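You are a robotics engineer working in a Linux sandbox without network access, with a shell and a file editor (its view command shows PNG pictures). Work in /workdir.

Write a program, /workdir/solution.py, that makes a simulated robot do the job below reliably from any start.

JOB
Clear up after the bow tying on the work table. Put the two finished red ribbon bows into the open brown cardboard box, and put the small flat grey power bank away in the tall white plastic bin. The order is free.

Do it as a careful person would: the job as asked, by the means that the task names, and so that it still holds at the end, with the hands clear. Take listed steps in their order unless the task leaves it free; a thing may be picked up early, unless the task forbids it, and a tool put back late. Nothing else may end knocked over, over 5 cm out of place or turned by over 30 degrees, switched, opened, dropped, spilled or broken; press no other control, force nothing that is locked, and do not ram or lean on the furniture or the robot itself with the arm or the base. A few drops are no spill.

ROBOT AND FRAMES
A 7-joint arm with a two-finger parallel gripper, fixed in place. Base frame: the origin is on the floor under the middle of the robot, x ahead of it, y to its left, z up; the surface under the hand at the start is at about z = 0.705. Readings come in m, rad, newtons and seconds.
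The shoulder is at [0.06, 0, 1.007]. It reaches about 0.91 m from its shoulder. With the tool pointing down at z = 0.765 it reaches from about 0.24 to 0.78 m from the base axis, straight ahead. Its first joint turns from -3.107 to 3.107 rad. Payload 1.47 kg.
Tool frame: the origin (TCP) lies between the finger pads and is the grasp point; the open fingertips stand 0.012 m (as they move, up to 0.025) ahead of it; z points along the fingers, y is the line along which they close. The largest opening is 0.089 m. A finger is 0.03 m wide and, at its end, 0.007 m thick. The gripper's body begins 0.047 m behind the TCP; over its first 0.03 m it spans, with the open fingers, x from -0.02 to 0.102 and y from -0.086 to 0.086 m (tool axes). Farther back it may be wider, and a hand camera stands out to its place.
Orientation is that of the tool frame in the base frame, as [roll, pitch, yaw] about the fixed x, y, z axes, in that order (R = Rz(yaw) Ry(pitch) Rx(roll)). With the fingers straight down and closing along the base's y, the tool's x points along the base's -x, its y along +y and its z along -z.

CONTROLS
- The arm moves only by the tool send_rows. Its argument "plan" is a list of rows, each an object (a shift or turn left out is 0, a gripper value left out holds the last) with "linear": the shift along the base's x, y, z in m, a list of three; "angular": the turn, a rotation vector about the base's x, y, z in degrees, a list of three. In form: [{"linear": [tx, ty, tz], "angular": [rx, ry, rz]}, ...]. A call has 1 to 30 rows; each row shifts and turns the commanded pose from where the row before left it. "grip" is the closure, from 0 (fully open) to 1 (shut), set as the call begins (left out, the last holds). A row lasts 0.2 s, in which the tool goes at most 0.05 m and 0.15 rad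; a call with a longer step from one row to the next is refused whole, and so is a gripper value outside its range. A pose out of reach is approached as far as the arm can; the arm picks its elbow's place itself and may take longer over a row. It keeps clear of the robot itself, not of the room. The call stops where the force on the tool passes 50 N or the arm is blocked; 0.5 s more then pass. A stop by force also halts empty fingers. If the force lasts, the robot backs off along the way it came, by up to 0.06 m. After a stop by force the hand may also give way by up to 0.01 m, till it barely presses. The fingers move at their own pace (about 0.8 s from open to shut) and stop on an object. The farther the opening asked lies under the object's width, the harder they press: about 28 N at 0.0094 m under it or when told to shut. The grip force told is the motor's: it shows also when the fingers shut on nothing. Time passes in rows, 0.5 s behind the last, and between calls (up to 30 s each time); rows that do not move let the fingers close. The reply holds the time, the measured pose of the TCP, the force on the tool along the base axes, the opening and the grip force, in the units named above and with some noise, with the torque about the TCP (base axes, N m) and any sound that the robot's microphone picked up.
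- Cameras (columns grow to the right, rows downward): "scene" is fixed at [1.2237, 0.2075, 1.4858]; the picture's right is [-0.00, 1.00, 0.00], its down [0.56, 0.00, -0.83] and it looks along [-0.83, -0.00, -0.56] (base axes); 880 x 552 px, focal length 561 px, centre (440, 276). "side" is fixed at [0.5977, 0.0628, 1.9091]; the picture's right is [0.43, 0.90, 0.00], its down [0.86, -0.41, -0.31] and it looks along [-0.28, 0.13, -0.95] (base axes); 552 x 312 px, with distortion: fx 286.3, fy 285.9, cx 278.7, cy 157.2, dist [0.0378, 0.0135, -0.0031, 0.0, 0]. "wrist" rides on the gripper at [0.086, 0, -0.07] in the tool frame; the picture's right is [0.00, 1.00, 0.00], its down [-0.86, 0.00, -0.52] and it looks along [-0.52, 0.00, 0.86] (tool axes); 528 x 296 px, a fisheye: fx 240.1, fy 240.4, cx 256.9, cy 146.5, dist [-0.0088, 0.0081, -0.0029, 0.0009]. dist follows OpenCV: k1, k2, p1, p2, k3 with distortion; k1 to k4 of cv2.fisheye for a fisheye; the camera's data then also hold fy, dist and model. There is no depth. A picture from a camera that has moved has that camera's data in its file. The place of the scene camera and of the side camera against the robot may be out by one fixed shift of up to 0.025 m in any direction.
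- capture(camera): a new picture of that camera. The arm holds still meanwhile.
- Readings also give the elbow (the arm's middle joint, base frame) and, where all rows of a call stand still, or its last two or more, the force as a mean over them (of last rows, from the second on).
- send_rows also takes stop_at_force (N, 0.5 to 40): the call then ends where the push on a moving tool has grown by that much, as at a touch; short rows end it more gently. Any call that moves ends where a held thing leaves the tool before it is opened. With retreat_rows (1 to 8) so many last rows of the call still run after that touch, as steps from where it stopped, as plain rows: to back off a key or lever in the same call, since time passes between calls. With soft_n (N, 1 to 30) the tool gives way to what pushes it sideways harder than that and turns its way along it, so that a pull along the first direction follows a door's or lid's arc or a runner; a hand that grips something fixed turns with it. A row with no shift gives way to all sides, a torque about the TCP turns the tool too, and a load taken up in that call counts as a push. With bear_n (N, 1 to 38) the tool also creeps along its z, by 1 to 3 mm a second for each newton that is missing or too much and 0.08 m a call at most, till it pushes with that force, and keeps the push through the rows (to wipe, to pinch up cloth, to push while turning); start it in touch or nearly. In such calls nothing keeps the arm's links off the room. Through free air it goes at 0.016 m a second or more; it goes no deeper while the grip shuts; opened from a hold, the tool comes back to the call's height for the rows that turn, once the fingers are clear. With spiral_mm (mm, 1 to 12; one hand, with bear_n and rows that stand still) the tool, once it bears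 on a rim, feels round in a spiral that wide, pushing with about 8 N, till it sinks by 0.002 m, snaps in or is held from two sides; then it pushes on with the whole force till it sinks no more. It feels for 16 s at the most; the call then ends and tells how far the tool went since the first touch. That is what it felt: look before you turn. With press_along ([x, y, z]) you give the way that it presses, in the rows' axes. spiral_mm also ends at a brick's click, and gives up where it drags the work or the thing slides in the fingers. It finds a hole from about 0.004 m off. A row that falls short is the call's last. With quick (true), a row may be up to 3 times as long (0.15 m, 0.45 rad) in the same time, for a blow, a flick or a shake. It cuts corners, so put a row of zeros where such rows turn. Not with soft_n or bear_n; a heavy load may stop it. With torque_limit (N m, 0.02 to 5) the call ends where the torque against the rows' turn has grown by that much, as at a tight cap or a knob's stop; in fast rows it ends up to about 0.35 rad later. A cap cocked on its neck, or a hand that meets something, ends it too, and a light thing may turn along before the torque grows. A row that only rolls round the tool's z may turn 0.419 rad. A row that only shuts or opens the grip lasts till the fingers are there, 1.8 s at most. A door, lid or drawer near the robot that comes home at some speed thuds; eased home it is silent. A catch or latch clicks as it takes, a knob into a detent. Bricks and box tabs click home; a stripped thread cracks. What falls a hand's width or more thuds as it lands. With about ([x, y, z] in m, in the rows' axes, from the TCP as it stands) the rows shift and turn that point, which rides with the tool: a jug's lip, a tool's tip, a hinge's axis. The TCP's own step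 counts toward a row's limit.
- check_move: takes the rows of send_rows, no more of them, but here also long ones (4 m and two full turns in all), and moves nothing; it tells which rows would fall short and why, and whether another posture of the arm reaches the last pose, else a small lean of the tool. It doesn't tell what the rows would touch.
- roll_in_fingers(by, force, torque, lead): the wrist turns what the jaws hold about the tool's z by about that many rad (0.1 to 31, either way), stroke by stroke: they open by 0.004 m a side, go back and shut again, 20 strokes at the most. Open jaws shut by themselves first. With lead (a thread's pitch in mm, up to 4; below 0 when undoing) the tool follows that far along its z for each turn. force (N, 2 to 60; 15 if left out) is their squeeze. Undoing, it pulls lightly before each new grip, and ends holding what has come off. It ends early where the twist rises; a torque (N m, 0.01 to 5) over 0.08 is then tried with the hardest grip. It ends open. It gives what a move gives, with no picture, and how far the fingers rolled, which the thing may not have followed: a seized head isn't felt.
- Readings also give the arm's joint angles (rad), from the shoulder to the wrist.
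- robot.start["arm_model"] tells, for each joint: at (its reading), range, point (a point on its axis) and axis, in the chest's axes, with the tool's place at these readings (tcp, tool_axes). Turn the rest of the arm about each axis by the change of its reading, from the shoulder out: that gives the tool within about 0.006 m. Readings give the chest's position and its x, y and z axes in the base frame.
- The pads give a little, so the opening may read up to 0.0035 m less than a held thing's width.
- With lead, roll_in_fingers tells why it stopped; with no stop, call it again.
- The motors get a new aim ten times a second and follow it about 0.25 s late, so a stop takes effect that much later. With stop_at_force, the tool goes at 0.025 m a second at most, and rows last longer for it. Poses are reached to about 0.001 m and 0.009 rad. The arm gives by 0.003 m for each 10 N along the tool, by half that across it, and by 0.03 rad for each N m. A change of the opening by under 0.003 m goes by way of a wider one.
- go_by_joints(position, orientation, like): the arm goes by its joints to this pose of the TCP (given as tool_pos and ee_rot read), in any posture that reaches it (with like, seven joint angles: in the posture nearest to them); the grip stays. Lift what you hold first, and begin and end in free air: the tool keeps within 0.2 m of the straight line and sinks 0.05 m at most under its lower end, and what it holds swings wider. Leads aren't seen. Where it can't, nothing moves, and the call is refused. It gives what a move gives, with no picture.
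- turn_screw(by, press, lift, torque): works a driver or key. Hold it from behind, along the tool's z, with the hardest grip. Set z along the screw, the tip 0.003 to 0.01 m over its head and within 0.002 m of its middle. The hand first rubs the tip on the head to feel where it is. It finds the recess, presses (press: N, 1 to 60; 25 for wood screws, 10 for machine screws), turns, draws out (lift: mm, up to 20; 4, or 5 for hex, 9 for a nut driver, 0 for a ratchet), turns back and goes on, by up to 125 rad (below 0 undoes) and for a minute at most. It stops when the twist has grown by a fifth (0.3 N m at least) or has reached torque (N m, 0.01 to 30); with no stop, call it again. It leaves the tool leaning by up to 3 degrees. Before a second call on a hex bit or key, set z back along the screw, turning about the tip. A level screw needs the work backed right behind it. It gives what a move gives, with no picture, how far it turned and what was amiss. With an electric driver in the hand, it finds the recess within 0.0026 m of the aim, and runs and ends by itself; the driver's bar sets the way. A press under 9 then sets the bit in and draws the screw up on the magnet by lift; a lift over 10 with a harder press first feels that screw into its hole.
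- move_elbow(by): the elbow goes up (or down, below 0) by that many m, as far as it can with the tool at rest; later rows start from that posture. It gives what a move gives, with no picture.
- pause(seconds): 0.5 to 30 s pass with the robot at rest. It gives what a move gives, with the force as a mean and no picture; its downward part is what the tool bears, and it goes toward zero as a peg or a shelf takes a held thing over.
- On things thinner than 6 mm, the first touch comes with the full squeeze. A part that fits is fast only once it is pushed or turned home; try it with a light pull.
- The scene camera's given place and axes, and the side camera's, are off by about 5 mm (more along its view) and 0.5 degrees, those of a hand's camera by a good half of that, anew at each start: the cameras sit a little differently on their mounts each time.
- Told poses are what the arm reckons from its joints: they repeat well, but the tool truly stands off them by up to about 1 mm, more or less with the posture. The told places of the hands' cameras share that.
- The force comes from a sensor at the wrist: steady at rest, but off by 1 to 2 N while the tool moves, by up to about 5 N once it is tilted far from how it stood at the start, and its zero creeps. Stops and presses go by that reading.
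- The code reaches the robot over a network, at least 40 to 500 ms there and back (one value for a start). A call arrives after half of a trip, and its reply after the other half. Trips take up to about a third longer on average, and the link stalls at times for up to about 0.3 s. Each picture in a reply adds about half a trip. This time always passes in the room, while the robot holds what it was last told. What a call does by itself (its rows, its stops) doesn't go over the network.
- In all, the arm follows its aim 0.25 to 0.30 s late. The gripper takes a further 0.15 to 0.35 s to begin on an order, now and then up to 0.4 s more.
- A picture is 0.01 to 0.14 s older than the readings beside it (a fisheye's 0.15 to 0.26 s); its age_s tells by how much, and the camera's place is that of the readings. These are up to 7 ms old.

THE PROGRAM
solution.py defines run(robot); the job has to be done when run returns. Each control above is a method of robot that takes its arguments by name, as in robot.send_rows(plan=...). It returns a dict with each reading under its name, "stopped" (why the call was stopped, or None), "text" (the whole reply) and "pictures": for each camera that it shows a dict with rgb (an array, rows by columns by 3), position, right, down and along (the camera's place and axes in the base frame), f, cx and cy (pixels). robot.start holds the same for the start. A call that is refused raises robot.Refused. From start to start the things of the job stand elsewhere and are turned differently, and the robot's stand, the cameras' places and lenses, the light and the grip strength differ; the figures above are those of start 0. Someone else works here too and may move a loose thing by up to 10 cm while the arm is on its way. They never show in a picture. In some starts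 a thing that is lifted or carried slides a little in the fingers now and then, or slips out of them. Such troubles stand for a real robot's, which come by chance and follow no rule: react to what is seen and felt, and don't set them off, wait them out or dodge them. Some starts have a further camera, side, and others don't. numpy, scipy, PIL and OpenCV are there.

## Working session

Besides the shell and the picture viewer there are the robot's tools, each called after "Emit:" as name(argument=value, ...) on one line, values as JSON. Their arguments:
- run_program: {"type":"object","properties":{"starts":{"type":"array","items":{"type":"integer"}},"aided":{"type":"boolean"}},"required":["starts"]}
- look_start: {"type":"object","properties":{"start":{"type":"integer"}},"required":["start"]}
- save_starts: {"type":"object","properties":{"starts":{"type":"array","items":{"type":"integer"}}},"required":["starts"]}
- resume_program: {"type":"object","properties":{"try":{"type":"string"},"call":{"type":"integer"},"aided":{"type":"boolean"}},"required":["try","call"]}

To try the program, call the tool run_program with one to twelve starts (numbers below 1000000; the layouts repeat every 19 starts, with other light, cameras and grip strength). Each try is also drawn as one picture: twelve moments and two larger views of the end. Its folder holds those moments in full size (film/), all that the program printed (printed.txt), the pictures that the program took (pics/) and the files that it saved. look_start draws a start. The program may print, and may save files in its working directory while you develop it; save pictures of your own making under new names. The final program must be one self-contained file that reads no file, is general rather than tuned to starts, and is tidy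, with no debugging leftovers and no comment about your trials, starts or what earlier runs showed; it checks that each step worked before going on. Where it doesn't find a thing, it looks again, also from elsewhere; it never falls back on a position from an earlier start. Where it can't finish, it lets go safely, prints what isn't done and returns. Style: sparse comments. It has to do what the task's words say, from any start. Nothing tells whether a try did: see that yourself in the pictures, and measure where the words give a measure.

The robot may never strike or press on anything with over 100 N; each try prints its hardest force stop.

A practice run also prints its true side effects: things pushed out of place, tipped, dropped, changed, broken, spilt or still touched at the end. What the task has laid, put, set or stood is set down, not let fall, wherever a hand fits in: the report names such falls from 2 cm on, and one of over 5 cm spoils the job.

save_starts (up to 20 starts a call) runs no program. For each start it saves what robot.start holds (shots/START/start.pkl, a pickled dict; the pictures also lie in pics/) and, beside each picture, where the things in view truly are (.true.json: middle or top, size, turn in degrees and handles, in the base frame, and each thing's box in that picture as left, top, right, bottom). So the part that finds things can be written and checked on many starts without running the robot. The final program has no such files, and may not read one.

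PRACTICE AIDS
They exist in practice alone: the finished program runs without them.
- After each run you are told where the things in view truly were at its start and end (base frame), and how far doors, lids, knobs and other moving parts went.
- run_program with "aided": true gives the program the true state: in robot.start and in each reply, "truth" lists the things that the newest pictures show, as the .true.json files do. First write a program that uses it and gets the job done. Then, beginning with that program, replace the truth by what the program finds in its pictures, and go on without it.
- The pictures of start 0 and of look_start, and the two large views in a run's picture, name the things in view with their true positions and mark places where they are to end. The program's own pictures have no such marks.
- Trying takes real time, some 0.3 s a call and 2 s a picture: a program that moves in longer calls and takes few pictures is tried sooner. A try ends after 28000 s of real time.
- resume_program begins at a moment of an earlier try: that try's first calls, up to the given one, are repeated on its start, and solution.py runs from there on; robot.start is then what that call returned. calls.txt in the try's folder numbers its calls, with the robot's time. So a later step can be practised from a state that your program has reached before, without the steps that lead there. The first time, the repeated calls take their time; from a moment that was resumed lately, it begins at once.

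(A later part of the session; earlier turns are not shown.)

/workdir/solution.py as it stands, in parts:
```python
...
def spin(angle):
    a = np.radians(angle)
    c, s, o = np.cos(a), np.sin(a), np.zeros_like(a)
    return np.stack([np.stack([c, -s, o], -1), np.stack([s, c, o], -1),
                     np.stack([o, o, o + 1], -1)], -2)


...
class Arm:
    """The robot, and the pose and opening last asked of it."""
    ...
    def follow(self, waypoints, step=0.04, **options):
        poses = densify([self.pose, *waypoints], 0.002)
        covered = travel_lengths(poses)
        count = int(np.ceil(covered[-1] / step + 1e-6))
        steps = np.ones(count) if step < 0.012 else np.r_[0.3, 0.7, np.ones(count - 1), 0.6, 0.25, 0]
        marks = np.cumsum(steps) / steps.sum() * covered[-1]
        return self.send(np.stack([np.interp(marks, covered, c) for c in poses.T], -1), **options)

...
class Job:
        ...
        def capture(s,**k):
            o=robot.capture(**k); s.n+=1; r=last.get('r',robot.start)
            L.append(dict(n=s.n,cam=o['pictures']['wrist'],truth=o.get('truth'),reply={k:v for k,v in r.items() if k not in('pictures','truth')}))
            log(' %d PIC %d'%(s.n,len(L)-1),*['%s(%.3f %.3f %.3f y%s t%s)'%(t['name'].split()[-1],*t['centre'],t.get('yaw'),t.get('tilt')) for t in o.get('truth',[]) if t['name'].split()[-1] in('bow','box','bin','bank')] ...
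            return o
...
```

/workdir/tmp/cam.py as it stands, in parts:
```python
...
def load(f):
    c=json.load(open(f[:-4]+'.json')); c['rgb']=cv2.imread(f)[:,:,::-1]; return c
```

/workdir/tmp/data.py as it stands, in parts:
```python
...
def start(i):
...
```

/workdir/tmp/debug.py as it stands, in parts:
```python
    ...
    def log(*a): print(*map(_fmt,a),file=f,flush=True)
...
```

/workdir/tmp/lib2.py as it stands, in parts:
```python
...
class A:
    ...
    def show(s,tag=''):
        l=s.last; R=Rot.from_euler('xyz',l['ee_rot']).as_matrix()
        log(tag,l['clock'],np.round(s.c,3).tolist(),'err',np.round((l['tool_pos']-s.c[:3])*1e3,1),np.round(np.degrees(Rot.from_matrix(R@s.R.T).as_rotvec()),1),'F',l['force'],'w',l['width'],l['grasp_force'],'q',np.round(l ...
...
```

```bash
cd /workdir; cut -c1-230 runs/013_start38/log.txt; tail -3 runs/013_start38/calls.txt | cut -c1-300; echo; head -120 runs/013_start39/log.txt | cut -c1-200
```

```text
 1 t1 n1 [0.393, -0.092, 1.268] h-180 p-0 F [0.0, 0.0, 0.0] w0.0889 g0 q [-115,-38,48,75,35,127,129]  
 2 t7 n30 [0.438, 0.032, 1.199] h4 p31 F [-0.5, 0.1, 0.1] w0.0889 g0 q [-37,-46,24,123,28,71,-22]  
 3 t8 n2 [0.439, 0.033, 1.199] h5 p31 F [-0.3, 0.1, -0.4] w0.0889 g0 q [-37,-45,23,123,28,71,-23]  
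 4 PIC 0 bow(0.686 0.137 0.713 y96.0 t0) box(0.464 -0.073 0.745 y-163.0 t0) bow(0.699 0.230 0.713 y-94.0 t0) bank(0.400 0.270 0.715 y90.0 t0) bin(0.369 0.523 0.840 y87.0 t0)
 5 t12 n15 [0.325, 0.424, 1.18] h58 p31 F [-0.2, 0.0, 0.1] w0.0889 g0 q [-13,-34,50,110,39,65,-27]  
 6 PIC 1 bow(0.686 0.137 0.713 y96.0 t0) box(0.464 -0.073 0.745 y-163.0 t0) bow(0.699 0.230 0.713 y-94.0 t0) bank(0.400 0.270 0.715 y90.0 t0) bin(0.369 0.523 0.840 y87.0 t0)
identify BIN(0.369 0.525 86 s0.70) BOX(0.461 -0.076 107 s0.88) FLAT(0.400 0.270 90 s0.90) [bow(0.684 0.136 276 s1.24), bow(0.698 0.232 88 s1.23)] boxed 0 mount [0.001, -0.001, -0.004]
 7 t21 n20 [0.684, 0.135, 0.807] h96 p0 F [-0.3, -0.2, 0.0] w0.0889 g0 q [-15,50,39,81,-33,60,-66]  
 8 t22 n1 [0.684, 0.136, 0.807] h96 p0 F [-0.4, -0.3, 0.0] w0.0396 g0 q [-15,50,39,81,-33,61,-66]  
 9 PIC 2 bow(0.686 0.137 0.713 y96.0 t0) box(0.464 -0.073 0.745 y-163.0 t0) bow(0.699 0.230 0.713 y-94.0 t0) bank(0.400 0.270 0.715 y90.0 t0) bin(0.369 0.523 0.840 y87.0 t0)
sight bow(0.685 0.136 276 s1.09) shift 0.001
 10 t24 n5 [0.685, 0.136, 0.797] h96 p0 F [-0.3, -0.1, 0.0] w0.0396 g0 q [-14,51,38,81,-34,60,-66]  
 11 t28 n13 [0.685, 0.136, 0.737] h96 p0 F [-0.1, -0.2, -0.2] w0.0396 g0 q [-14,57,36,81,-37,54,-64]  
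 12 PIC 3 bow(0.686 0.137 0.713 y96.0 t0) box(0.464 -0.073 0.745 y-163.0 t0) bow(0.699 0.230 0.713 y-94.0 t0) bank(0.400 0.270 0.715 y90.0 t0) bin(0.369 0.523 0.840 y87.0 t0)
sight bow(0.685 0.137 276 s0.93) shift 0.001
surround done
 13 t30 n1 [0.685, 0.136, 0.737] h96 p0 F [-0.2, 0.0, 0.1] w0.0216 g0 q [-14,57,36,81,-37,54,-64]  
 14 t31 n1 [0.686, 0.136, 0.741] h96 p0 F [0.1, -0.2, 4.7] w0.0176 g1 q [-14,57,36,81,-37,54,-64]  
 15 t32 n1 [0.686, 0.136, 0.739] h96 p0 F [-0.7, -0.5, 15.5] w0.0143 g0 q [-14,57,36,81,-37,54,-64]  
 16 t33 n1 [0.76, -0.0, 0.907] h97 p0 F [-73.1, -7.4, 34.0] w0.0180 g0 q [-12,48,31,69,-32,47,-54] stopped in row 1: the simulation cannot go on; the commanded pose is now the measured one 
14 30.9 s send_rows
15 32.4 s send_rows
16 32.7 s send_rows

 1 t1 n1 [0.312, -0.071, 1.293] h180 p-0 F [-0.2, 0.0, 0.0] w0.0887 g0 q [-36,-24,11,82,5,121,157]  
 2 t8 n30 [0.438, 0.032, 1.202] h4 p31 F [1.4, 0.4, 0.7] w0.0887 g0 q [14,-40,-5,124,-7,65,7]  
 3 t9 n2 [0.439, 0.033, 1.2] h5 p31 F [1.0, 0.3, 1.0] w0.0887 g0 q [14,-40,-6,125,-6,64,5]  
 4 PIC 0 bow(0.636 0.137 0.713 y96.0 t0) box(0.386 0.009 0.745 y-13.0 t0) bow(0.649 0.230 0.713 y-94.0 t0) bank(0.350 0.270 0.715 y90.0 t0) bin(0.330 0.698 0.840 y-81.0 t0)
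 5 t13 n15 [0.325, 0.424, 1.18] h58 p31 F [-0.7, -0.6, 0.0] w0.0887 g0 q [39,-19,15,112,7,55,-5]  
 6 PIC 1 bow(0.636 0.137 0.713 y96.0 t0) box(0.386 0.009 0.745 y-13.0 t0) bow(0.649 0.230 0.713 y-94.0 t0) bank(0.350 0.270 0.715 y90.0 t0) bin(0.330 0.698 0.840 y-81.0 t0)
identify BIN(0.330 0.698 99 s0.73) BOX(0.389 0.013 77 s0.87) FLAT(0.348 0.268 90 s0.88) [bow(0.634 0.134 276 s1.28), bow(0.646 0.230 88 s1.26)] boxed 0 mount [-0.001, -0.0, -0.004]
 7 t22 n19 [0.634, 0.133, 0.808] h96 p0 F [0.0, -0.2, 0.0] w0.0887 g0 q [20,34,-8,98,7,49,-87]  
 8 t24 n1 [0.634, 0.134, 0.808] h96 p0 F [0.3, -0.2, 0.0] w0.0400 g0 q [20,34,-8,98,7,49,-87]  
 9 PIC 2 bow(0.636 0.137 0.713 y96.0 t0) box(0.386 0.009 0.745 y-13.0 t0) bow(0.649 0.230 0.713 y-94.0 t0) bank(0.350 0.270 0.715 y90.0 t0) bin(0.330 0.698 0.840 y-81.0 t0)
sight bow(0.638 0.135 276 s1.14) shift 0.004123
 10 t26 n5 [0.638, 0.135, 0.799] h96 p0 F [-0.2, -0.3, 0.1] w0.0400 g0 q [20,35,-8,97,7,48,-87]  
 11 t30 n13 [0.638, 0.135, 0.739] h96 p0 F [0.1, -0.3, 0.1] w0.0400 g0 q [19,42,-7,97,7,42,-87]  
 12 PIC 3 bow(0.636 0.137 0.713 y96.0 t0) box(0.386 0.009 0.745 y-13.0 t0) bow(0.649 0.230 0.713 y-94.0 t0) bank(0.350 0.270 0.715 y90.0 t0) bin(0.330 0.698 0.840 y-81.0 t0)
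sight bow(0.637 0.136 276 s0.99) shift 0.001414
surround done
 13 t32 n1 [0.638, 0.135, 0.739] h96 p0 F [-0.1, -0.3, 0.0] w0.0220 g0 q [19,42,-7,97,7,42,-87]  
 14 t33 n1 [0.638, 0.135, 0.739] h96 p0 F [0.1, -0.4, 0.1] w0.0180 g0 q [19,42,-7,97,7,42,-87]  
 15 t35 n1 [0.638, 0.135, 0.739] h96 p0 F [0.2, -0.4, -0.1] w0.0147 g1 q [19,42,-7,97,7,42,-87]  
 16 t36 n1 [0.638, 0.135, 0.739] h96 p0 F [0.1, -0.1, 0.1] w0.0125 g7 q [19,42,-7,97,7,42,-87]  
 17 t39 n9 [0.638, 0.135, 0.828] h96 p-0 F [0.3, -0.4, 0.1] w0.0125 g7 q [21,33,-9,96,6,52,-87]  
 18 t43 n15 [0.369, -0.036, 0.913] h77 p-0 F [0.2, -0.3, -0.1] w0.0125 g6 q [11,-29,-17,152,-10,56,-76]  
 19 PIC 4 bow(0.369 -0.034 0.887 y77.0 t0) box(0.386 0.009 0.745 y-13.0 t0) bow(0.649 0.230 0.713 y-94.0 t0) bank(0.350 0.270 0.715 y90.0 t0) bin(0.330 0.698 0.840 y-81.0 t0)
sight BOX(0.387 0.011 77 s0.66) shift 0.003721
 20 t46 n8 [0.367, -0.038, 0.842] h77 p-0 F [0.0, -0.2, -0.1] w0.0125 g6 q [11,-20,-19,159,-10,41,-76]  
 21 t51 n21 [0.367, -0.037, 0.742] h77 p-0 F [-0.1, -0.1, 0.2] w0.0125 g7 q [15,3,-21,162,3,16,-86]  
 22 PIC 5 bow(0.367 -0.035 0.717 y77.0 t0) box(0.386 0.009 0.745 y-13.0 t0) bow(0.649 0.230 0.713 y-94.0 t0) bank(0.350 0.270 0.715 y90.0 t0) bin(0.330 0.698 0.840 y-81.0 t0)
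 23 t53 n1 [0.367, -0.038, 0.742] h77 p-0 F [0.3, -0.1, -0.2] w0.0300 g0 q [15,3,-21,162,3,16,-86]  
 24 t56 n13 [0.366, -0.037, 0.862] h77 p-0 F [0.1, -0.5, 0.2] w0.0300 g0 q [11,-23,-19,158,-10,45,-76]  
move_bow done
 25 t60 n15 [0.646, 0.231, 0.808] h88 p0 F [0.1, -0.2, 0.4] w0.0300 g0 q [27,41,-8,85,6,54,-70]  
 26 t62 n1 [0.646, 0.23, 0.808] h88 p0 F [0.1, -0.2, 0.2] w0.0400 g0 q [27,41,-8,85,6,54,-70]  
 27 PIC 6 bow(0.361 -0.034 0.722 y79.0 t17) box(0.385 0.009 0.746 y-14.0 t1) bow(0.649 0.230 0.713 y-94.0 t0) bank(0.350 0.270 0.715 y90.0 t0) bin(0.330 0.698 0.840 y-81.0 t0)
sight bow(0.650 0.231 84 s1.11) shift 0.006916
 28 t64 n5 [0.65, 0.231, 0.798] h84 p0 F [0.3, -0.1, -0.2] w0.0400 g0 q [27,43,-8,84,7,54,-67]  
 29 t67 n13 [0.65, 0.232, 0.738] h84 p0 F [0.0, -0.3, 0.1] w0.0400 g0 q [27,49,-7,84,7,47,-67]  
 30 PIC 7 bow(0.361 -0.034 0.722 y79.0 t17) box(0.385 0.009 0.746 y-14.0 t1) bow(0.649 0.230 0.713 y-94.0 t0) bank(0.350 0.270 0.715 y90.0 t0) bin(0.330 0.698 0.840 y-81.0 t0)
sight bow(0.650 0.233 88 s0.94) shift 0.004793
surround done
 31 t69 n1 [0.65, 0.232, 0.738] h84 p0 F [-0.2, -0.4, 0.0] w0.0220 g0 q [27,49,-7,84,7,47,-67]  
 32 t71 n1 [0.65, 0.232, 0.738] h84 p0 F [-0.1, -0.3, 0.1] w0.0180 g0 q [27,49,-7,84,7,47,-67]  
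 33 t73 n1 [0.65, 0.231, 0.738] h84 p0 F [0.0, 0.3, 0.3] w0.0168 g0 q [27,49,-7,84,7,47,-67]  
 34 t75 n1 [0.65, 0.231, 0.738] h84 p0 F [0.1, -0.1, 0.3] w0.0125 g7 q [27,49,-7,84,7,47,-67]  
 35 t77 n9 [0.65, 0.232, 0.828] h84 p0 F [0.2, 0.1, -0.2] w0.0125 g6 q [28,41,-9,83,7,57,-67]  
 36 t81 n14 [0.407, 0.06, 0.912] h77 p0 F [0.2, 0.0, -0.1] w0.0125 g7 q [25,-19,-15,145,-6,54,-62]  
 37 PIC 8 bow(0.361 -0.034 0.722 y79.0 t17) box(0.385 0.009 0.746 y-14.0 t1) bow(0.407 0.059 0.887 y-103.0 t0) bank(0.350 0.270 0.715 y90.0 t0) bin(0.330 0.698 0.840 y-81.0 t0)
sight BOX(0.385 0.009 77 s0.70) shift 0.002432
 38 t84 n8 [0.406, 0.058, 0.842] h77 p0 F [-0.2, -0.2, -0.1] w0.0125 g6 q [25,-11,-16,151,-5,39,-64]  
 39 t89 n21 [0.406, 0.058, 0.742] h77 p0 F [0.2, -0.3, -0.1] w0.0125 g8 q [25,8,-14,154,7,18,-72]  
 40 PIC 9 bow(0.361 -0.034 0.722 y79.0 t17) box(0.385 0.009 0.746 y-14.0 t1) bow(0.405 0.057 0.717 y-103.0 t1) bank(0.350 0.270 0.715 y90.0 t0) bin(0.330 0.698 0.840 y-81.0 t0)
 41 t91 n1 [0.406, 0.058, 0.742] h77 p0 F [0.1, -0.1, -0.1] w0.0300 g0 q [25,8,-14,154,7,18,-72]  
 42 t94 n13 [0.405, 0.058, 0.861] h77 p0 F [0.3, -0.1, -0.1] w0.0305 g0 q [24,-14,-15,150,-5,43,-63]  
move_bow done
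 43 t96 n1 [0.405, 0.058, 0.861] h77 p0 F [0.1, -0.4, -0.2] w0.0885 g0 q [24,-14,-15,150,-5,43,-63]  
 44 t100 n16 [0.438, 0.034, 1.2] h5 p31 F [1.2, 0.3, 0.7] w0.0885 g0 q [6,-40,0,125,0,64,0]  
 45 PIC 10 bow(0.350 -0.032 0.731 y81.0 t30) box(0.385 0.009 0.747 y-15.0 t1) bow(0.411 0.055 0.724 y-104.0 t19) bank(0.350 0.270 0.715 y90.0 t0) bin(0.330 0.698 0.840 y-81.0 t0)
 46 t104 n15 [0.325, 0.425, 1.179] h58 p31 F [-0.3, -0.3, -0.4] w0.0885 g0 q [31,-19,22,112,11,55,-8]  
 47 PIC 11 bow(0.350 -0.032 0.731 y81.0 t30) box(0.385 0.009 0.747 y-15.0 t1) bow(0.411 0.055 0.724 y-104.0 t19) bank(0.350 0.270 0.715 y90.0 t0) bin(0.330 0.698 0.840 y-81.0 t0)
identify BIN(0.330 0.698 99 s0.73) BOX(0.387 0.012 75 s0.84) FLAT(0.348 0.268 90 s0.88) [] boxed 1.627 mount [-0.001, -0.0, -0.004]
 48 t110 n1 [0.325, 0.425, 1.179] h58 p31 F [-0.5, -0.5, -0.1] w0.0885 g0 q [31,-19,22,112,11,55,-8]  
 49 t113 n10 [0.337, 0.655, 1.14] h98 p31 F [-1.2, -0.8, -0.5] w0.0885 g0 q [45,34,29,56,0,67,-32]  
 50 PIC 12 bow(0.350 -0.032 0.731 y81.0 t30) box(0.385 0.009 0.747 y-15.0 t1) bow(0.411 0.055 0.724 y-104.0 t19) bank(0.350 0.270 0.715 y90.0 t0) bin(0.330 0.698 0.840 y-81.0 t0)
sight BIN(0.331 0.697 99 s0.67) shift 0.0027
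plan_stand_up Grip(0 -35 0.025 0.732 0.08) [0.442, 0.402, 0.786, 105.0, 55.0] END(0.438 0.418 195 s1.00)
 51 t119 n18 [0.348, 0.293, 0.802] h90 p-35 F [2.2, 0.7, 0.7] w0.0885 g0 q [40,27,17,113,-26,75,-18]  
 52 t120 n1 [0.348, 0.293, 0.802] h90 p-35 F [2.4, 0.5, 0.5] w0.0805 g0 q [40,27,17,113,-26,75,-18]  
 53 PIC 13 bow(0.350 -0.032 0.731 y81.0 t30) box(0.385 0.009 0.747 y-15.0 t1) bow(0.411 0.055 0.724 y-104.0 t19) bank(0.350 0.270 0.715 y90.0 t0) bin(0.330 0.698 0.840 y-81.0 t0)
sight FLAT(0.351 0.265 90 s0.81) shift 0.004277
 54 t122 n5 [0.351, 0.29, 0.792] h90 p-35 F [2.3, 0.7, 0.5] w0.0805 g0 q [40,28,17,113,-27,74,-18]  
 55 t126 n13 [0.351, 0.291, 0.746] h90 p-35 F [2.0, 0.6, 0.7] w0.0805 g0 q [40,33,16,113,-29,69,-15] stopped in row 12: the force on the tool changed by as much as was asked; the commanded pose now li
 56 PIC 14 bow(0.350 -0.032 0.731 y81.0 t30) box(0.385 0.009 0.747 y-15.0 t1) bow(0.411 0.055 0.724 y-104.0 t19) bank(0.407 0.243 0.715 y112.0 t0) bin(0.330 0.698 0.840 y-81.0 t0)
sight FLAT(0.414 0.229 117 s0.84) shift 0.09967
 57 t129 n9 [0.35, 0.291, 0.816] h90 p-35 F [2.4, 0.3, 0.4] w0.0805 g0 q [39,25,18,113,-26,77,-19]  
plan_stand_up Grip(0 25 -0.025 0.732 0.08) [0.444, 0.245, 0.786, 90.0, -65.0] END(0.444 0.229 180 s1.00)
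 58 t133 n15 [0.425, 0.206, 0.802] h117 p25 F [-0.9, -0.7, -0.6] w0.0805 g0 q [7,11,13,136,34,43,-125]  
 59 t134 n1 [0.425, 0.206, 0.802] h117 p25 F [-1.0, -0.5, -0.4] w0.0805 g0 q [7,11,13,136,34,43,-125]  
 60 PIC 15 bow(0.350 -0.032 0.731 y81.0 t30) box(0.385 0.009 0.747 y-15.0 t1) bow(0.411 0.055 0.724 y-104.0 t19) bank(0.407 0.243 0.715 y112.0 t0) bin(0.330 0.698 0.840 y-81.0 t0)
sight FLAT(0.408 0.243 112 s0.89) shift 0.02085
RETRY in plan_stand_up there is no room to take the power bank
RETRY in surround there is no room to take the power bank
RETRY in stand_bank_up there is no room to take the power bank
RETRY in move_bank there is no room to take the power bank
 61 t137 n10 [0.426, 0.206, 0.882] h117 p25 F [-1.1, -0.6, -0.8] w0.0805 g0 q [6,0,12,133,31,55,-119]  
recover done
 62 t139 n1 [0.426, 0.206, 0.882] h117 p25 F [-1.1, -0.6, -0.5] w0.0885 g0 q [6,0,12,133,31,55,-119]  
 63 t144 n21 [0.439, 0.033, 1.2] h5 p31 F [1.4, 0.2, 0.3] w0.0885 g0 q [-26,-43,18,124,21,67,-17]  
 64 PIC 16 bow(0.350 -0.032 0.731 y81.0 t30) box(0.385 0.009 0.747 y-15.0 t1) bow(0.411 0.055 0.724 y-104.0 t19) bank(0.407 0.243 0.715 y112.0 t0) bin(0.330 0.698 0.840 y-81.0 t0)
 65 t148 n15 [0.325, 0.424, 1.18] h58 p31 F [0.0, -0.3, -0.2] w0.0885 g0 q [-5,-30,47,111,33,62,-23]  
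 66 PIC 17 bow(0.350 -0.032 0.731 y81.0 t30) box(0.385 0.009 0.747 y-15.0 t1) bow(0.411 0.055 0.724 y-104.0 t19) bank(0.407 0.243 0.715 y112.0 t0) bin(0.330 0.698 0.840 y-81.0 t0)
identify BIN(0.330 0.698 99 s0.72) BOX(0.385 0.004 75 s0.81) FLAT(0.405 0.242 113 s0.88) [] boxed 1.63 mount [-0.001, -0.0, -0.004]
 67 t154 n1 [0.325, 0.423, 1.18] h58 p31 F [-0.3, -0.4, 0.0] w0.0885 g0 q [-5,-30,47,111,33,62,-23]  
 68 t157 n10 [0.337, 0.653, 1.14] h99 p31 F [-1.6, -0.8, -0.5] w0.0885 g0 q [31,41,59,57,-23,68,-23]  
 69 PIC 18 bow(0.350 -0.032 0.731 y81.0 t30) box(0.385 0.009 0.747 y-15.0 t1) bow(0.411 0.055 0.724 y-104.0 t19) bank(0.407 0.243 0.715 y112.0 t0) bin(0.330 0.698 0.840 y-81.0 t0)
sight BIN(0.331 0.698 99 s0.68) shift 0.00174
plan_stand_up Grip(0 -35 0.025 0.732 0.08) [0.439, 0.375, 0.786, 105.0, 55.0] END(0.434 0.392 195 s1.00)
 70 t163 n18 [0.395, 0.265, 0.802] h113 p-35 F [2.7, 0.7, 1.0] w0.0885 g0 q [10,28,46,121,-51,73,-26]  
 71 t164 n1 [0.395, 0.265, 0.802] h113 p-35 F [2.6, 0.4, 0.9] w0.0805 g0 q [10,28,46,121,-51,73,-26]  
 72 PIC 19 bow(0.350 -0.032 0.731 y81.0 t30) box(0.385 0.009 0.747 y-15.0 t1) bow(0.411 0.055 0.724 y-104.0 t19) bank(0.407 0.243 0.715 y112.0 t0) bin(0.330 0.698 0.840 y-81.0 t0)
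sight FLAT(0.410 0.240 112 s0.87) shift 0.006342
 73 t167 n5 [0.401, 0.263, 0.792] h112 p-35 F [2.7, 0.5, 0.9] w0.0805 g0 q [10,30,45,120,-52,72,-25]  
 74 t170 n13 [0.401, 0.263, 0.732] h112 p-35 F [2.7, 0.3, 0.8] w0.0805 g0 q [14,38,40,119,-59,69,-19]  
 75 PIC 20 bow(0.350 -0.032 0.731 y81.0 t30) box(0.385 0.009 0.747 y-15.0 t1) bow(0.411 0.055 0.724 y-104.0 t19) bank(0.407 0.243 0.715 y112.0 t0) bin(0.330 0.698 0.840 y-81.0 t0)
sight FLAT(0.410 0.230 108 s0.79) shift 0.01451
 76 t173 n9 [0.4, 0.262, 0.803] h112 p-35 F [2.5, 0.7, 0.7] w0.0805 g0 q [10,28,46,120,-51,73,-26]  
 77 t175 n5 [0.403, 0.253, 0.803] h108 p-35 F [2.9, 0.3, 0.7] w0.0805 g0 q [9,29,45,119,-49,74,-25]  
 78 t176 n1 [0.403, 0.253, 0.803] h108 p-35 F [2.7, 0.5, 0.7] w0.0805 g0 q [9,29,45,119,-49,74,-25]  
 79 PIC 21 bow(0.350 -0.032 0.731 y81.0 t30) box(0.385 0.009 0.747 y-15.0 t1) bow(0.411 0.055 0.724 y-104.0 t19) bank(0.407 0.243 0.715 y112.0 t0) bin(0.330 0.698 0.840 y-81.0 t0)
sight FLAT(0.410 0.240 112 s0.87) shift 0.01488
 80 t178 n5 [0.4, 0.263, 0.793] h112 p-35 F [3.2, 0.6, 0.8] w0.0805 g0 q [10,30,45,120,-52,73,-25]  
 81 t182 n13 [0.4, 0.263, 0.733] h112 p-35 F [2.9, 0.7, 0.7] w0.0805 g0 q [14,38,40,119,-59,69,-20]  
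 82 PIC 22 bow(0.350 -0.032 0.731 y81.0 t30) box(0.385 0.009 0.747 y-15.0 t1) bow(0.411 0.055 0.724 y-104.0 t19) bank(0.407 0.243 0.715 y112.0 t0) bin(0.330 0.698 0.840 y-81.0 t0)
sight FLAT(0.414 0.230 113 s0.81) shift 0.0111
surround done
 83 t184 n1 [0.4, 0.263, 0.733] h112 p-35 F [2.0, 0.1, 1.3] w0.0560 g27 q [14,38,40,118,-59,69,-20]  
 84 t186 n9 [0.4, 0.263, 0.813] h112 p-35 F [2.7, 1.0, -1.3] w0.0560 g27 q [9,27,47,120,-50,74,-27]  
 85 t191 n18 [0.439, 0.375, 0.847] h105 p55 F [-1.6, -1.1, -2.6] w0.0560 g27 q [-42,64,74,129,-13,22,-79]  
 86 t193 n7 [0.439, 0.375, 0.817] h105 p55 F [-1.4, -1.2, -3.0] w0.0560 g27 q [-39,67,70,128,-14,20,-81]  
 87 t198 n22 [0.439, 0.375, 0.784] h105 p55 F [-1.5, -1.1, -2.6] w0.0560 g27 q [-37,70,66,127,-15,18,-83]  
RETRY in stand_bank_up the power bank did not come to rest on the table
RETRY in move_bank the power bank did not come to rest on the table
```

```bash
cd /workdir && cat > tmp/show.py <<'EOF'
import sys,pickle,cv2,numpy as np
# usage: show.py cols scale run:pic[:x0,y0,x1,y1] ...
cols,k=int(sys.argv[1]),float(sys.argv[2]); ims=[]; C={}
for a in sys.argv[3:]:
    p=a.split(':'); L=C.setdefault(p[0],None) or pickle.load(open(f'/workdir/runs/{p[0]}/log.pkl','rb')); C[p[0]]=L
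    im=L[int(p[1])]['cam']['rgb']
    if len(p)>2: x0,y0,x1,y1=map(int,p[2].split(',')); im=im[y0:y1,x0:x1]
    im=cv2.resize(im,None,fx=k,fy=k,interpolation=cv2.INTER_CUBIC); im=(255*(im/255.)**.75).astype(np.uint8)
    cv2.putText(im,p[1],(4,14),0,.5,(255,255,0),1); ims.append(im)
H=max(i.shape[0] for i in ims); W=max(i.shape[1] for i in ims)
ims=[cv2.copyMakeBorder(i,0,H-i.shape[0],0,W-i.shape[1],0) for i in ims]
while len(ims)%cols: ims.append(ims[0]*0)
cv2.imwrite('/workdir/tmp/a.png',np.vstack([np.hstack(ims[j:j+cols]) for j in range(0,len(ims),cols)])[:,:,::-1])
EOF
R=013_start39; python tmp/show.py 3 2 $R:3:130,90,400,296 $R:4:130,60,400,266 $R:5:130,90,400,296 $R:8:130,60,400,266 $R:9:130,90,400,296 $R:10:150,90,420,296; ls runs/013_start38 runs/013_start38/pics
```

```text
runs/013_start38:
calls.txt
film
film.png
log.txt
pics
printed.txt
solution.py

runs/013_start38/pics:
000_scene.json
000_scene.png
000_side.json
000_side.png
000_wrist.json
000_wrist.png
005_wrist.json
005_wrist.png
007_wrist.json
007_wrist.png
011_wrist.json
011_wrist.png
015_wrist.json
015_wrist.png
```

View /workdir/tmp/a.png

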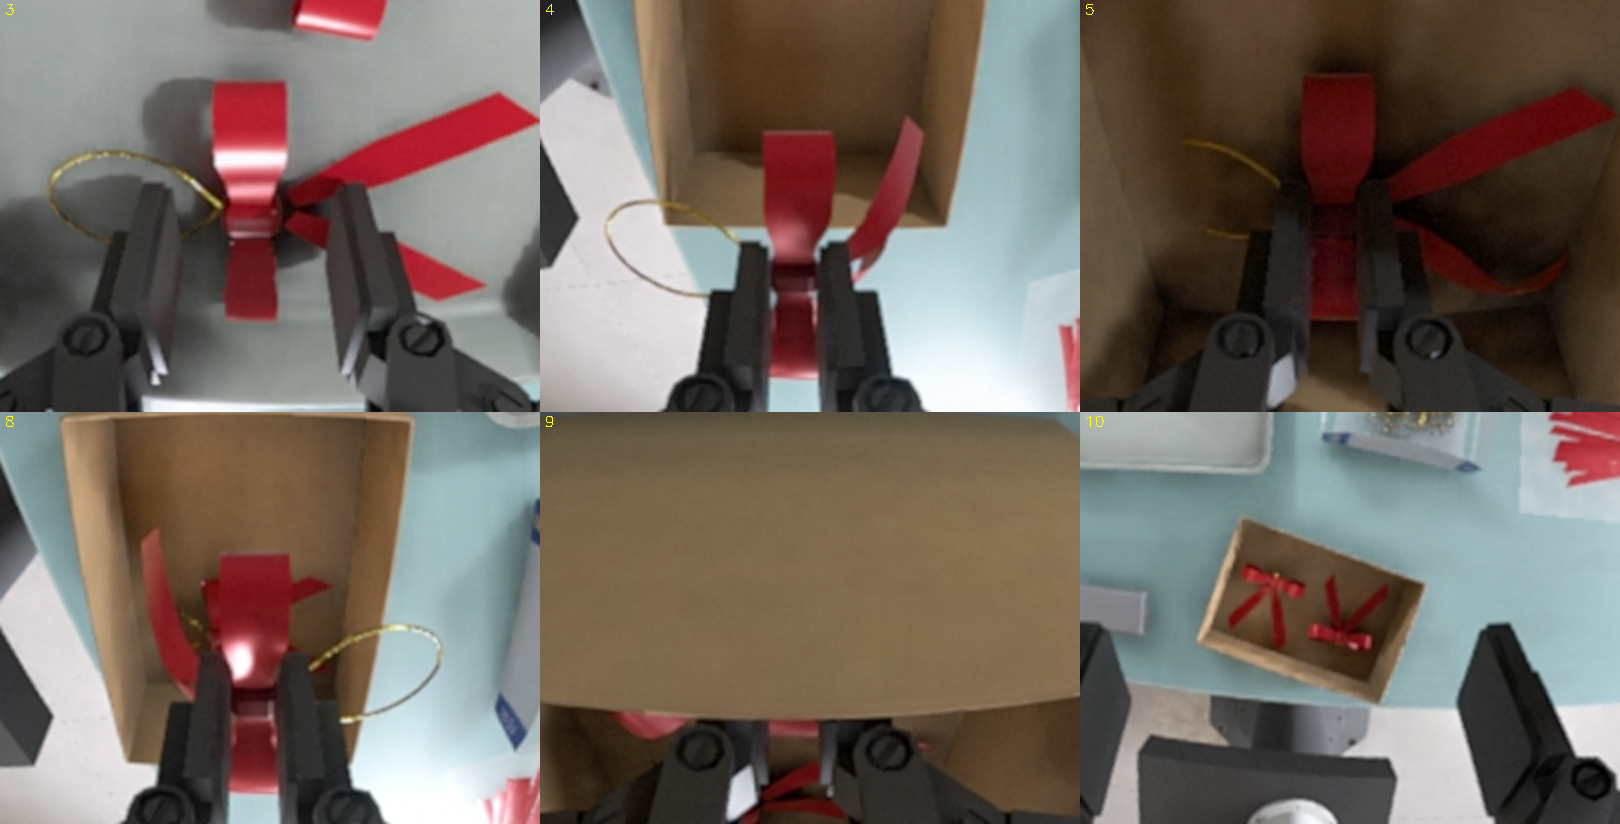

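```bash
cd /workdir && cat > tmp/expA.py <<'EOF'

import pickle
class X:
    def __init__(s,robot):
        s.r=robot; s.arm=Arm(robot); s.L=[]; s.f=open('log.txt','w'); s.T=robot.start['truth']
    def log(s,*a): print(*a,file=s.f,flush=True)
    def st(s,tag=''):
        r=s.arm.reply; s.log(tag,'t%.0f'%r['clock'],np.round(r['tool_pos'],4).tolist(),'F',np.round(r['force'],1).tolist(),'w%.4f g%.1f'%(r['width'],r['grasp_force']),(r['stopped'] or '')[:60])
    def go(s,*w,**k): s.arm.follow([np.array(p,float) for p in w],**k); s.st()
    def grip(s,w): s.arm.grip(w); s.st('grip')
    def cap(s,c='wrist'):
        o=s.r.capture(camera=c); s.T=o['truth']; s.L.append(dict(cam=o['pictures'][c],truth=o['truth'],reply={k:v for k,v in s.arm.reply.items() if k not in('pictures','truth')}))
        pickle.dump(s.L,open('log.pkl','wb'))
        s.log('PIC',len(s.L)-1,*['%s(%.3f %.3f %.4f y%s t%s)'%(t['name'].split()[-1],*t['centre'],t.get('yaw'),t.get('tilt')) for t in s.T if t['name'].split()[-1] in('bow','box')])
EOF
cp tmp/expA.py tmp/expbase.py; cat >> tmp/expA.py <<'EOF'
def run(robot):
    x=X(robot)
    x.go([.55,.1,1.0,0,0]); x.go([.64,.137,.85,0,-35],[.63,.137,.765,0,-45]); x.cap()
    x.go([.63,.137,.85,0,-35],[.636,.137,.82,96,0]); x.grip(.034)
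    x.go([.636,.137,.744,96,0],step=.01); x.cap()
    for w in (.02,.0105): x.grip(w)
    x.cap(); x.go([.636,.137,.83,96,0],step=.02); x.cap()
    x.go([.62,.137,1.08,0,0]); x.cap('scene'); x.cap()
    x.go([.62,.137,1.08,0,35]); x.cap('scene')
    c=np.array([.386,.009]); u=spin(77.)[:2,0]; v=spin(77.)[:2,1]
    x.go([*(c),.92,77,0]); x.go([*(c-.0*u),.785,77,0],step=.01); x.cap()
    x.go([*(c-.025*u),.765,77,0],step=.005); x.cap()
    x.go([*(c-.052*u),.748,77,0],step=.005); x.cap()
    x.grip(.03); x.go([*(c-.052*u),.88,77,0],step=.015); x.cap()
    x.log([t for t in x.T if 'bow' in t['name'] or 'ring' in t['name'] or 'loop' in t['name']])
EOF
cat src/p[123].py tmp/expA.py > solution.py
```

```text
(no output)
```

Emit:
run_program(starts=[39], aided=true)

```text
start 39: the program ran to its end; ended at 66 s after 29 calls; force stops 0; side effects: none; picture: runs/014_start39/film.png
truly, at the start (base frame, m): ribbon bow middle [0.636, 0.137, 0.713], turned 96.0 degrees; small packing box middle [0.386, 0.009, 0.745], turned -13.0 degrees; ribbon bow middle [0.649, 0.23, 0.713], turned -94.0 degrees; grey power bank middle [0.35, 0.27, 0.715], turned 90.0 degrees; white plastic bin middle [0.33, 0.698, 0.84], turned -81.0 degrees
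truly, at the end (base frame, m): ribbon bow middle [0.638, 0.132, 0.713], turned 98.0 degrees; small packing box middle [0.423, 0.038, 0.745], turned -16.0 degrees; ribbon bow middle [0.65, 0.231, 0.713], turned -94.0 degrees; grey power bank middle [0.35, 0.27, 0.715], turned 90.0 degrees; white plastic bin middle [0.33, 0.698, 0.84], turned -81.0 degrees; gold elastic loop middle [0.639, -0.076, 0.72]; gold elastic loop middle [0.633, -0.087, 0.714]; gold elastic loop middle [0.633, -0.098, 0.71]; gold elastic loop middle [0.642, -0.101, 0.719]; gold elastic loop middle [0.635, -0.112, 0.713]; gold elastic loop middle [0.642, -0.059, 0.709]; gold elastic loop middle [0.64, -0.069, 0.707]; gold elastic loop middle [0.651, -0.057, 0.712]; gold elastic loop middle [0.653, -0.078, 0.718]; gold elastic loop middle [0.65, -0.108, 0.718]; gold elastic loop middle [0.654, -0.055, 0.708]
```

```bash
cd /workdir; R=$(ls runs | tail -1); cat runs/$R/log.txt | cut -c1-400; python tmp/show.py 3 2 $R:0:130,60,400,266 $R:2:130,90,400,296 $R:3:130,90,400,296 $R:4:260,120,530,326 $R:5:130,90,400,296 $R:6:260,120,530,326 $R:7:130,90,400,296 $R:9:130,90,400,296 $R:10:130,0,400,206
```

```text
 t8 [0.5502, 0.1001, 1.0006] F [-0.1, -0.3, -0.1] w0.0887 g0.0 
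 t10 [0.6273, 0.1318, 0.8704] F [-0.9, -0.7, -0.4] w0.0887 g0.1 
PIC 0 bow(0.636 0.137 0.7130 y96.0 t0) box(0.386 0.009 0.7450 y-13.0 t0) bow(0.649 0.230 0.7130 y-94.0 t0)
 t12 [0.6263, 0.1319, 0.8694] F [-0.6, -0.9, -0.6] w0.0887 g0.0 
grip t13 [0.6267, 0.1319, 0.8691] F [-0.5, -0.6, -0.5] w0.0340 g0.1 
 t27 [0.6388, 0.1374, 0.743] F [-0.2, -0.6, 0.3] w0.0340 g0.1 
PIC 1 bow(0.636 0.137 0.7130 y96.0 t0) box(0.386 0.009 0.7450 y-13.0 t0) bow(0.649 0.230 0.7130 y-94.0 t0)
grip t29 [0.6388, 0.1376, 0.7426] F [-0.1, 0.0, 0.2] w0.0200 g0.0 
grip t34 [0.6389, 0.1376, 0.743] F [-0.1, -0.3, 0.9] w0.0100 g0.1 
PIC 2 bow(0.639 0.137 0.7130 y97.0 t0) box(0.386 0.009 0.7450 y-13.0 t0) bow(0.650 0.231 0.7130 y-94.0 t0)
 t38 [0.6385, 0.1377, 0.8288] F [-0.1, -0.3, 0.1] w0.0100 g0.0 
PIC 3 bow(0.638 0.132 0.7130 y98.0 t0) box(0.386 0.009 0.7450 y-13.0 t0) bow(0.650 0.231 0.7130 y-94.0 t0)
 t42 [0.6228, 0.1381, 1.0795] F [-0.3, -0.4, -0.2] w0.0100 g0.0 
PIC 4 bow(0.638 0.132 0.7130 y98.0 t0) box(0.386 0.009 0.7450 y-13.0 t0) bow(0.650 0.231 0.7130 y-94.0 t0)
PIC 5 bow(0.638 0.132 0.7130 y98.0 t0) box(0.386 0.009 0.7450 y-13.0 t0) bow(0.650 0.231 0.7130 y-94.0 t0)
 t46 [0.6229, 0.1382, 1.0794] F [1.2, 0.1, 0.6] w0.0100 g0.1 
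PIC 6 bow(0.638 0.132 0.7130 y98.0 t0) box(0.386 0.009 0.7450 y-13.0 t0) bow(0.650 0.231 0.7130 y-94.0 t0)
 t51 [0.3894, 0.0094, 0.9185] F [0.0, -0.1, -0.2] w0.0100 g0.0 
 t54 [0.3883, 0.0095, 0.7842] F [0.0, 0.0, 0.1] w0.0100 g0.1 
PIC 7 bow(0.638 0.132 0.7130 y98.0 t0) box(0.431 0.051 0.7450 y-13.0 t0) bow(0.650 0.231 0.7130 y-94.0 t0)
 t57 [0.3831, -0.0149, 0.7646] F [0.1, -0.2, 0.2] w0.0100 g0.1 
PIC 8 bow(0.638 0.132 0.7130 y98.0 t0) box(0.431 0.051 0.7450 y-13.0 t0) bow(0.650 0.231 0.7130 y-94.0 t0)
 t60 [0.379, -0.0404, 0.7517] F [-0.8, 3.5, 10.0] w0.0105 g1.2 
PIC 9 bow(0.638 0.132 0.7130 y98.0 t0) box(0.430 0.041 0.7450 y-13.0 t0) bow(0.650 0.231 0.7130 y-94.0 t0)
grip t62 [0.3792, -0.0414, 0.7511] F [0.4, -0.1, 0.6] w0.0300 g0.0 
 t65 [0.3775, -0.0409, 0.8795] F [0.3, -0.3, -0.1] w0.0300 g0.1 
PIC 10 bow(0.638 0.132 0.7130 y98.0 t0) box(0.423 0.038 0.7450 y-16.0 t0) bow(0.650 0.231 0.7130 y-94.0 t0)
[{'name': 'ribbon bow', 'centre': [0.638, 0.132, 0.713], 'size': [0.011, 0.016, 0.009], 'yaw': 98.0, 'tilt': 0, 'foot_top_z': [0.709, 0.718]}, {'name': 'ribbon bow', 'centre': [0.65, 0.231, 0.713], 'size': [0.011, 0.016, 0.009], 'yaw': -94.0, 'tilt': 0, 'foot_top_z': [0.709, 0.718]}, {'name': 'gold elastic loop', 'centre': [0.639, -0.076, 0.72], 'corners': [[0.61, -0.062, 0.711], [0.631, -0.091, 0
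```

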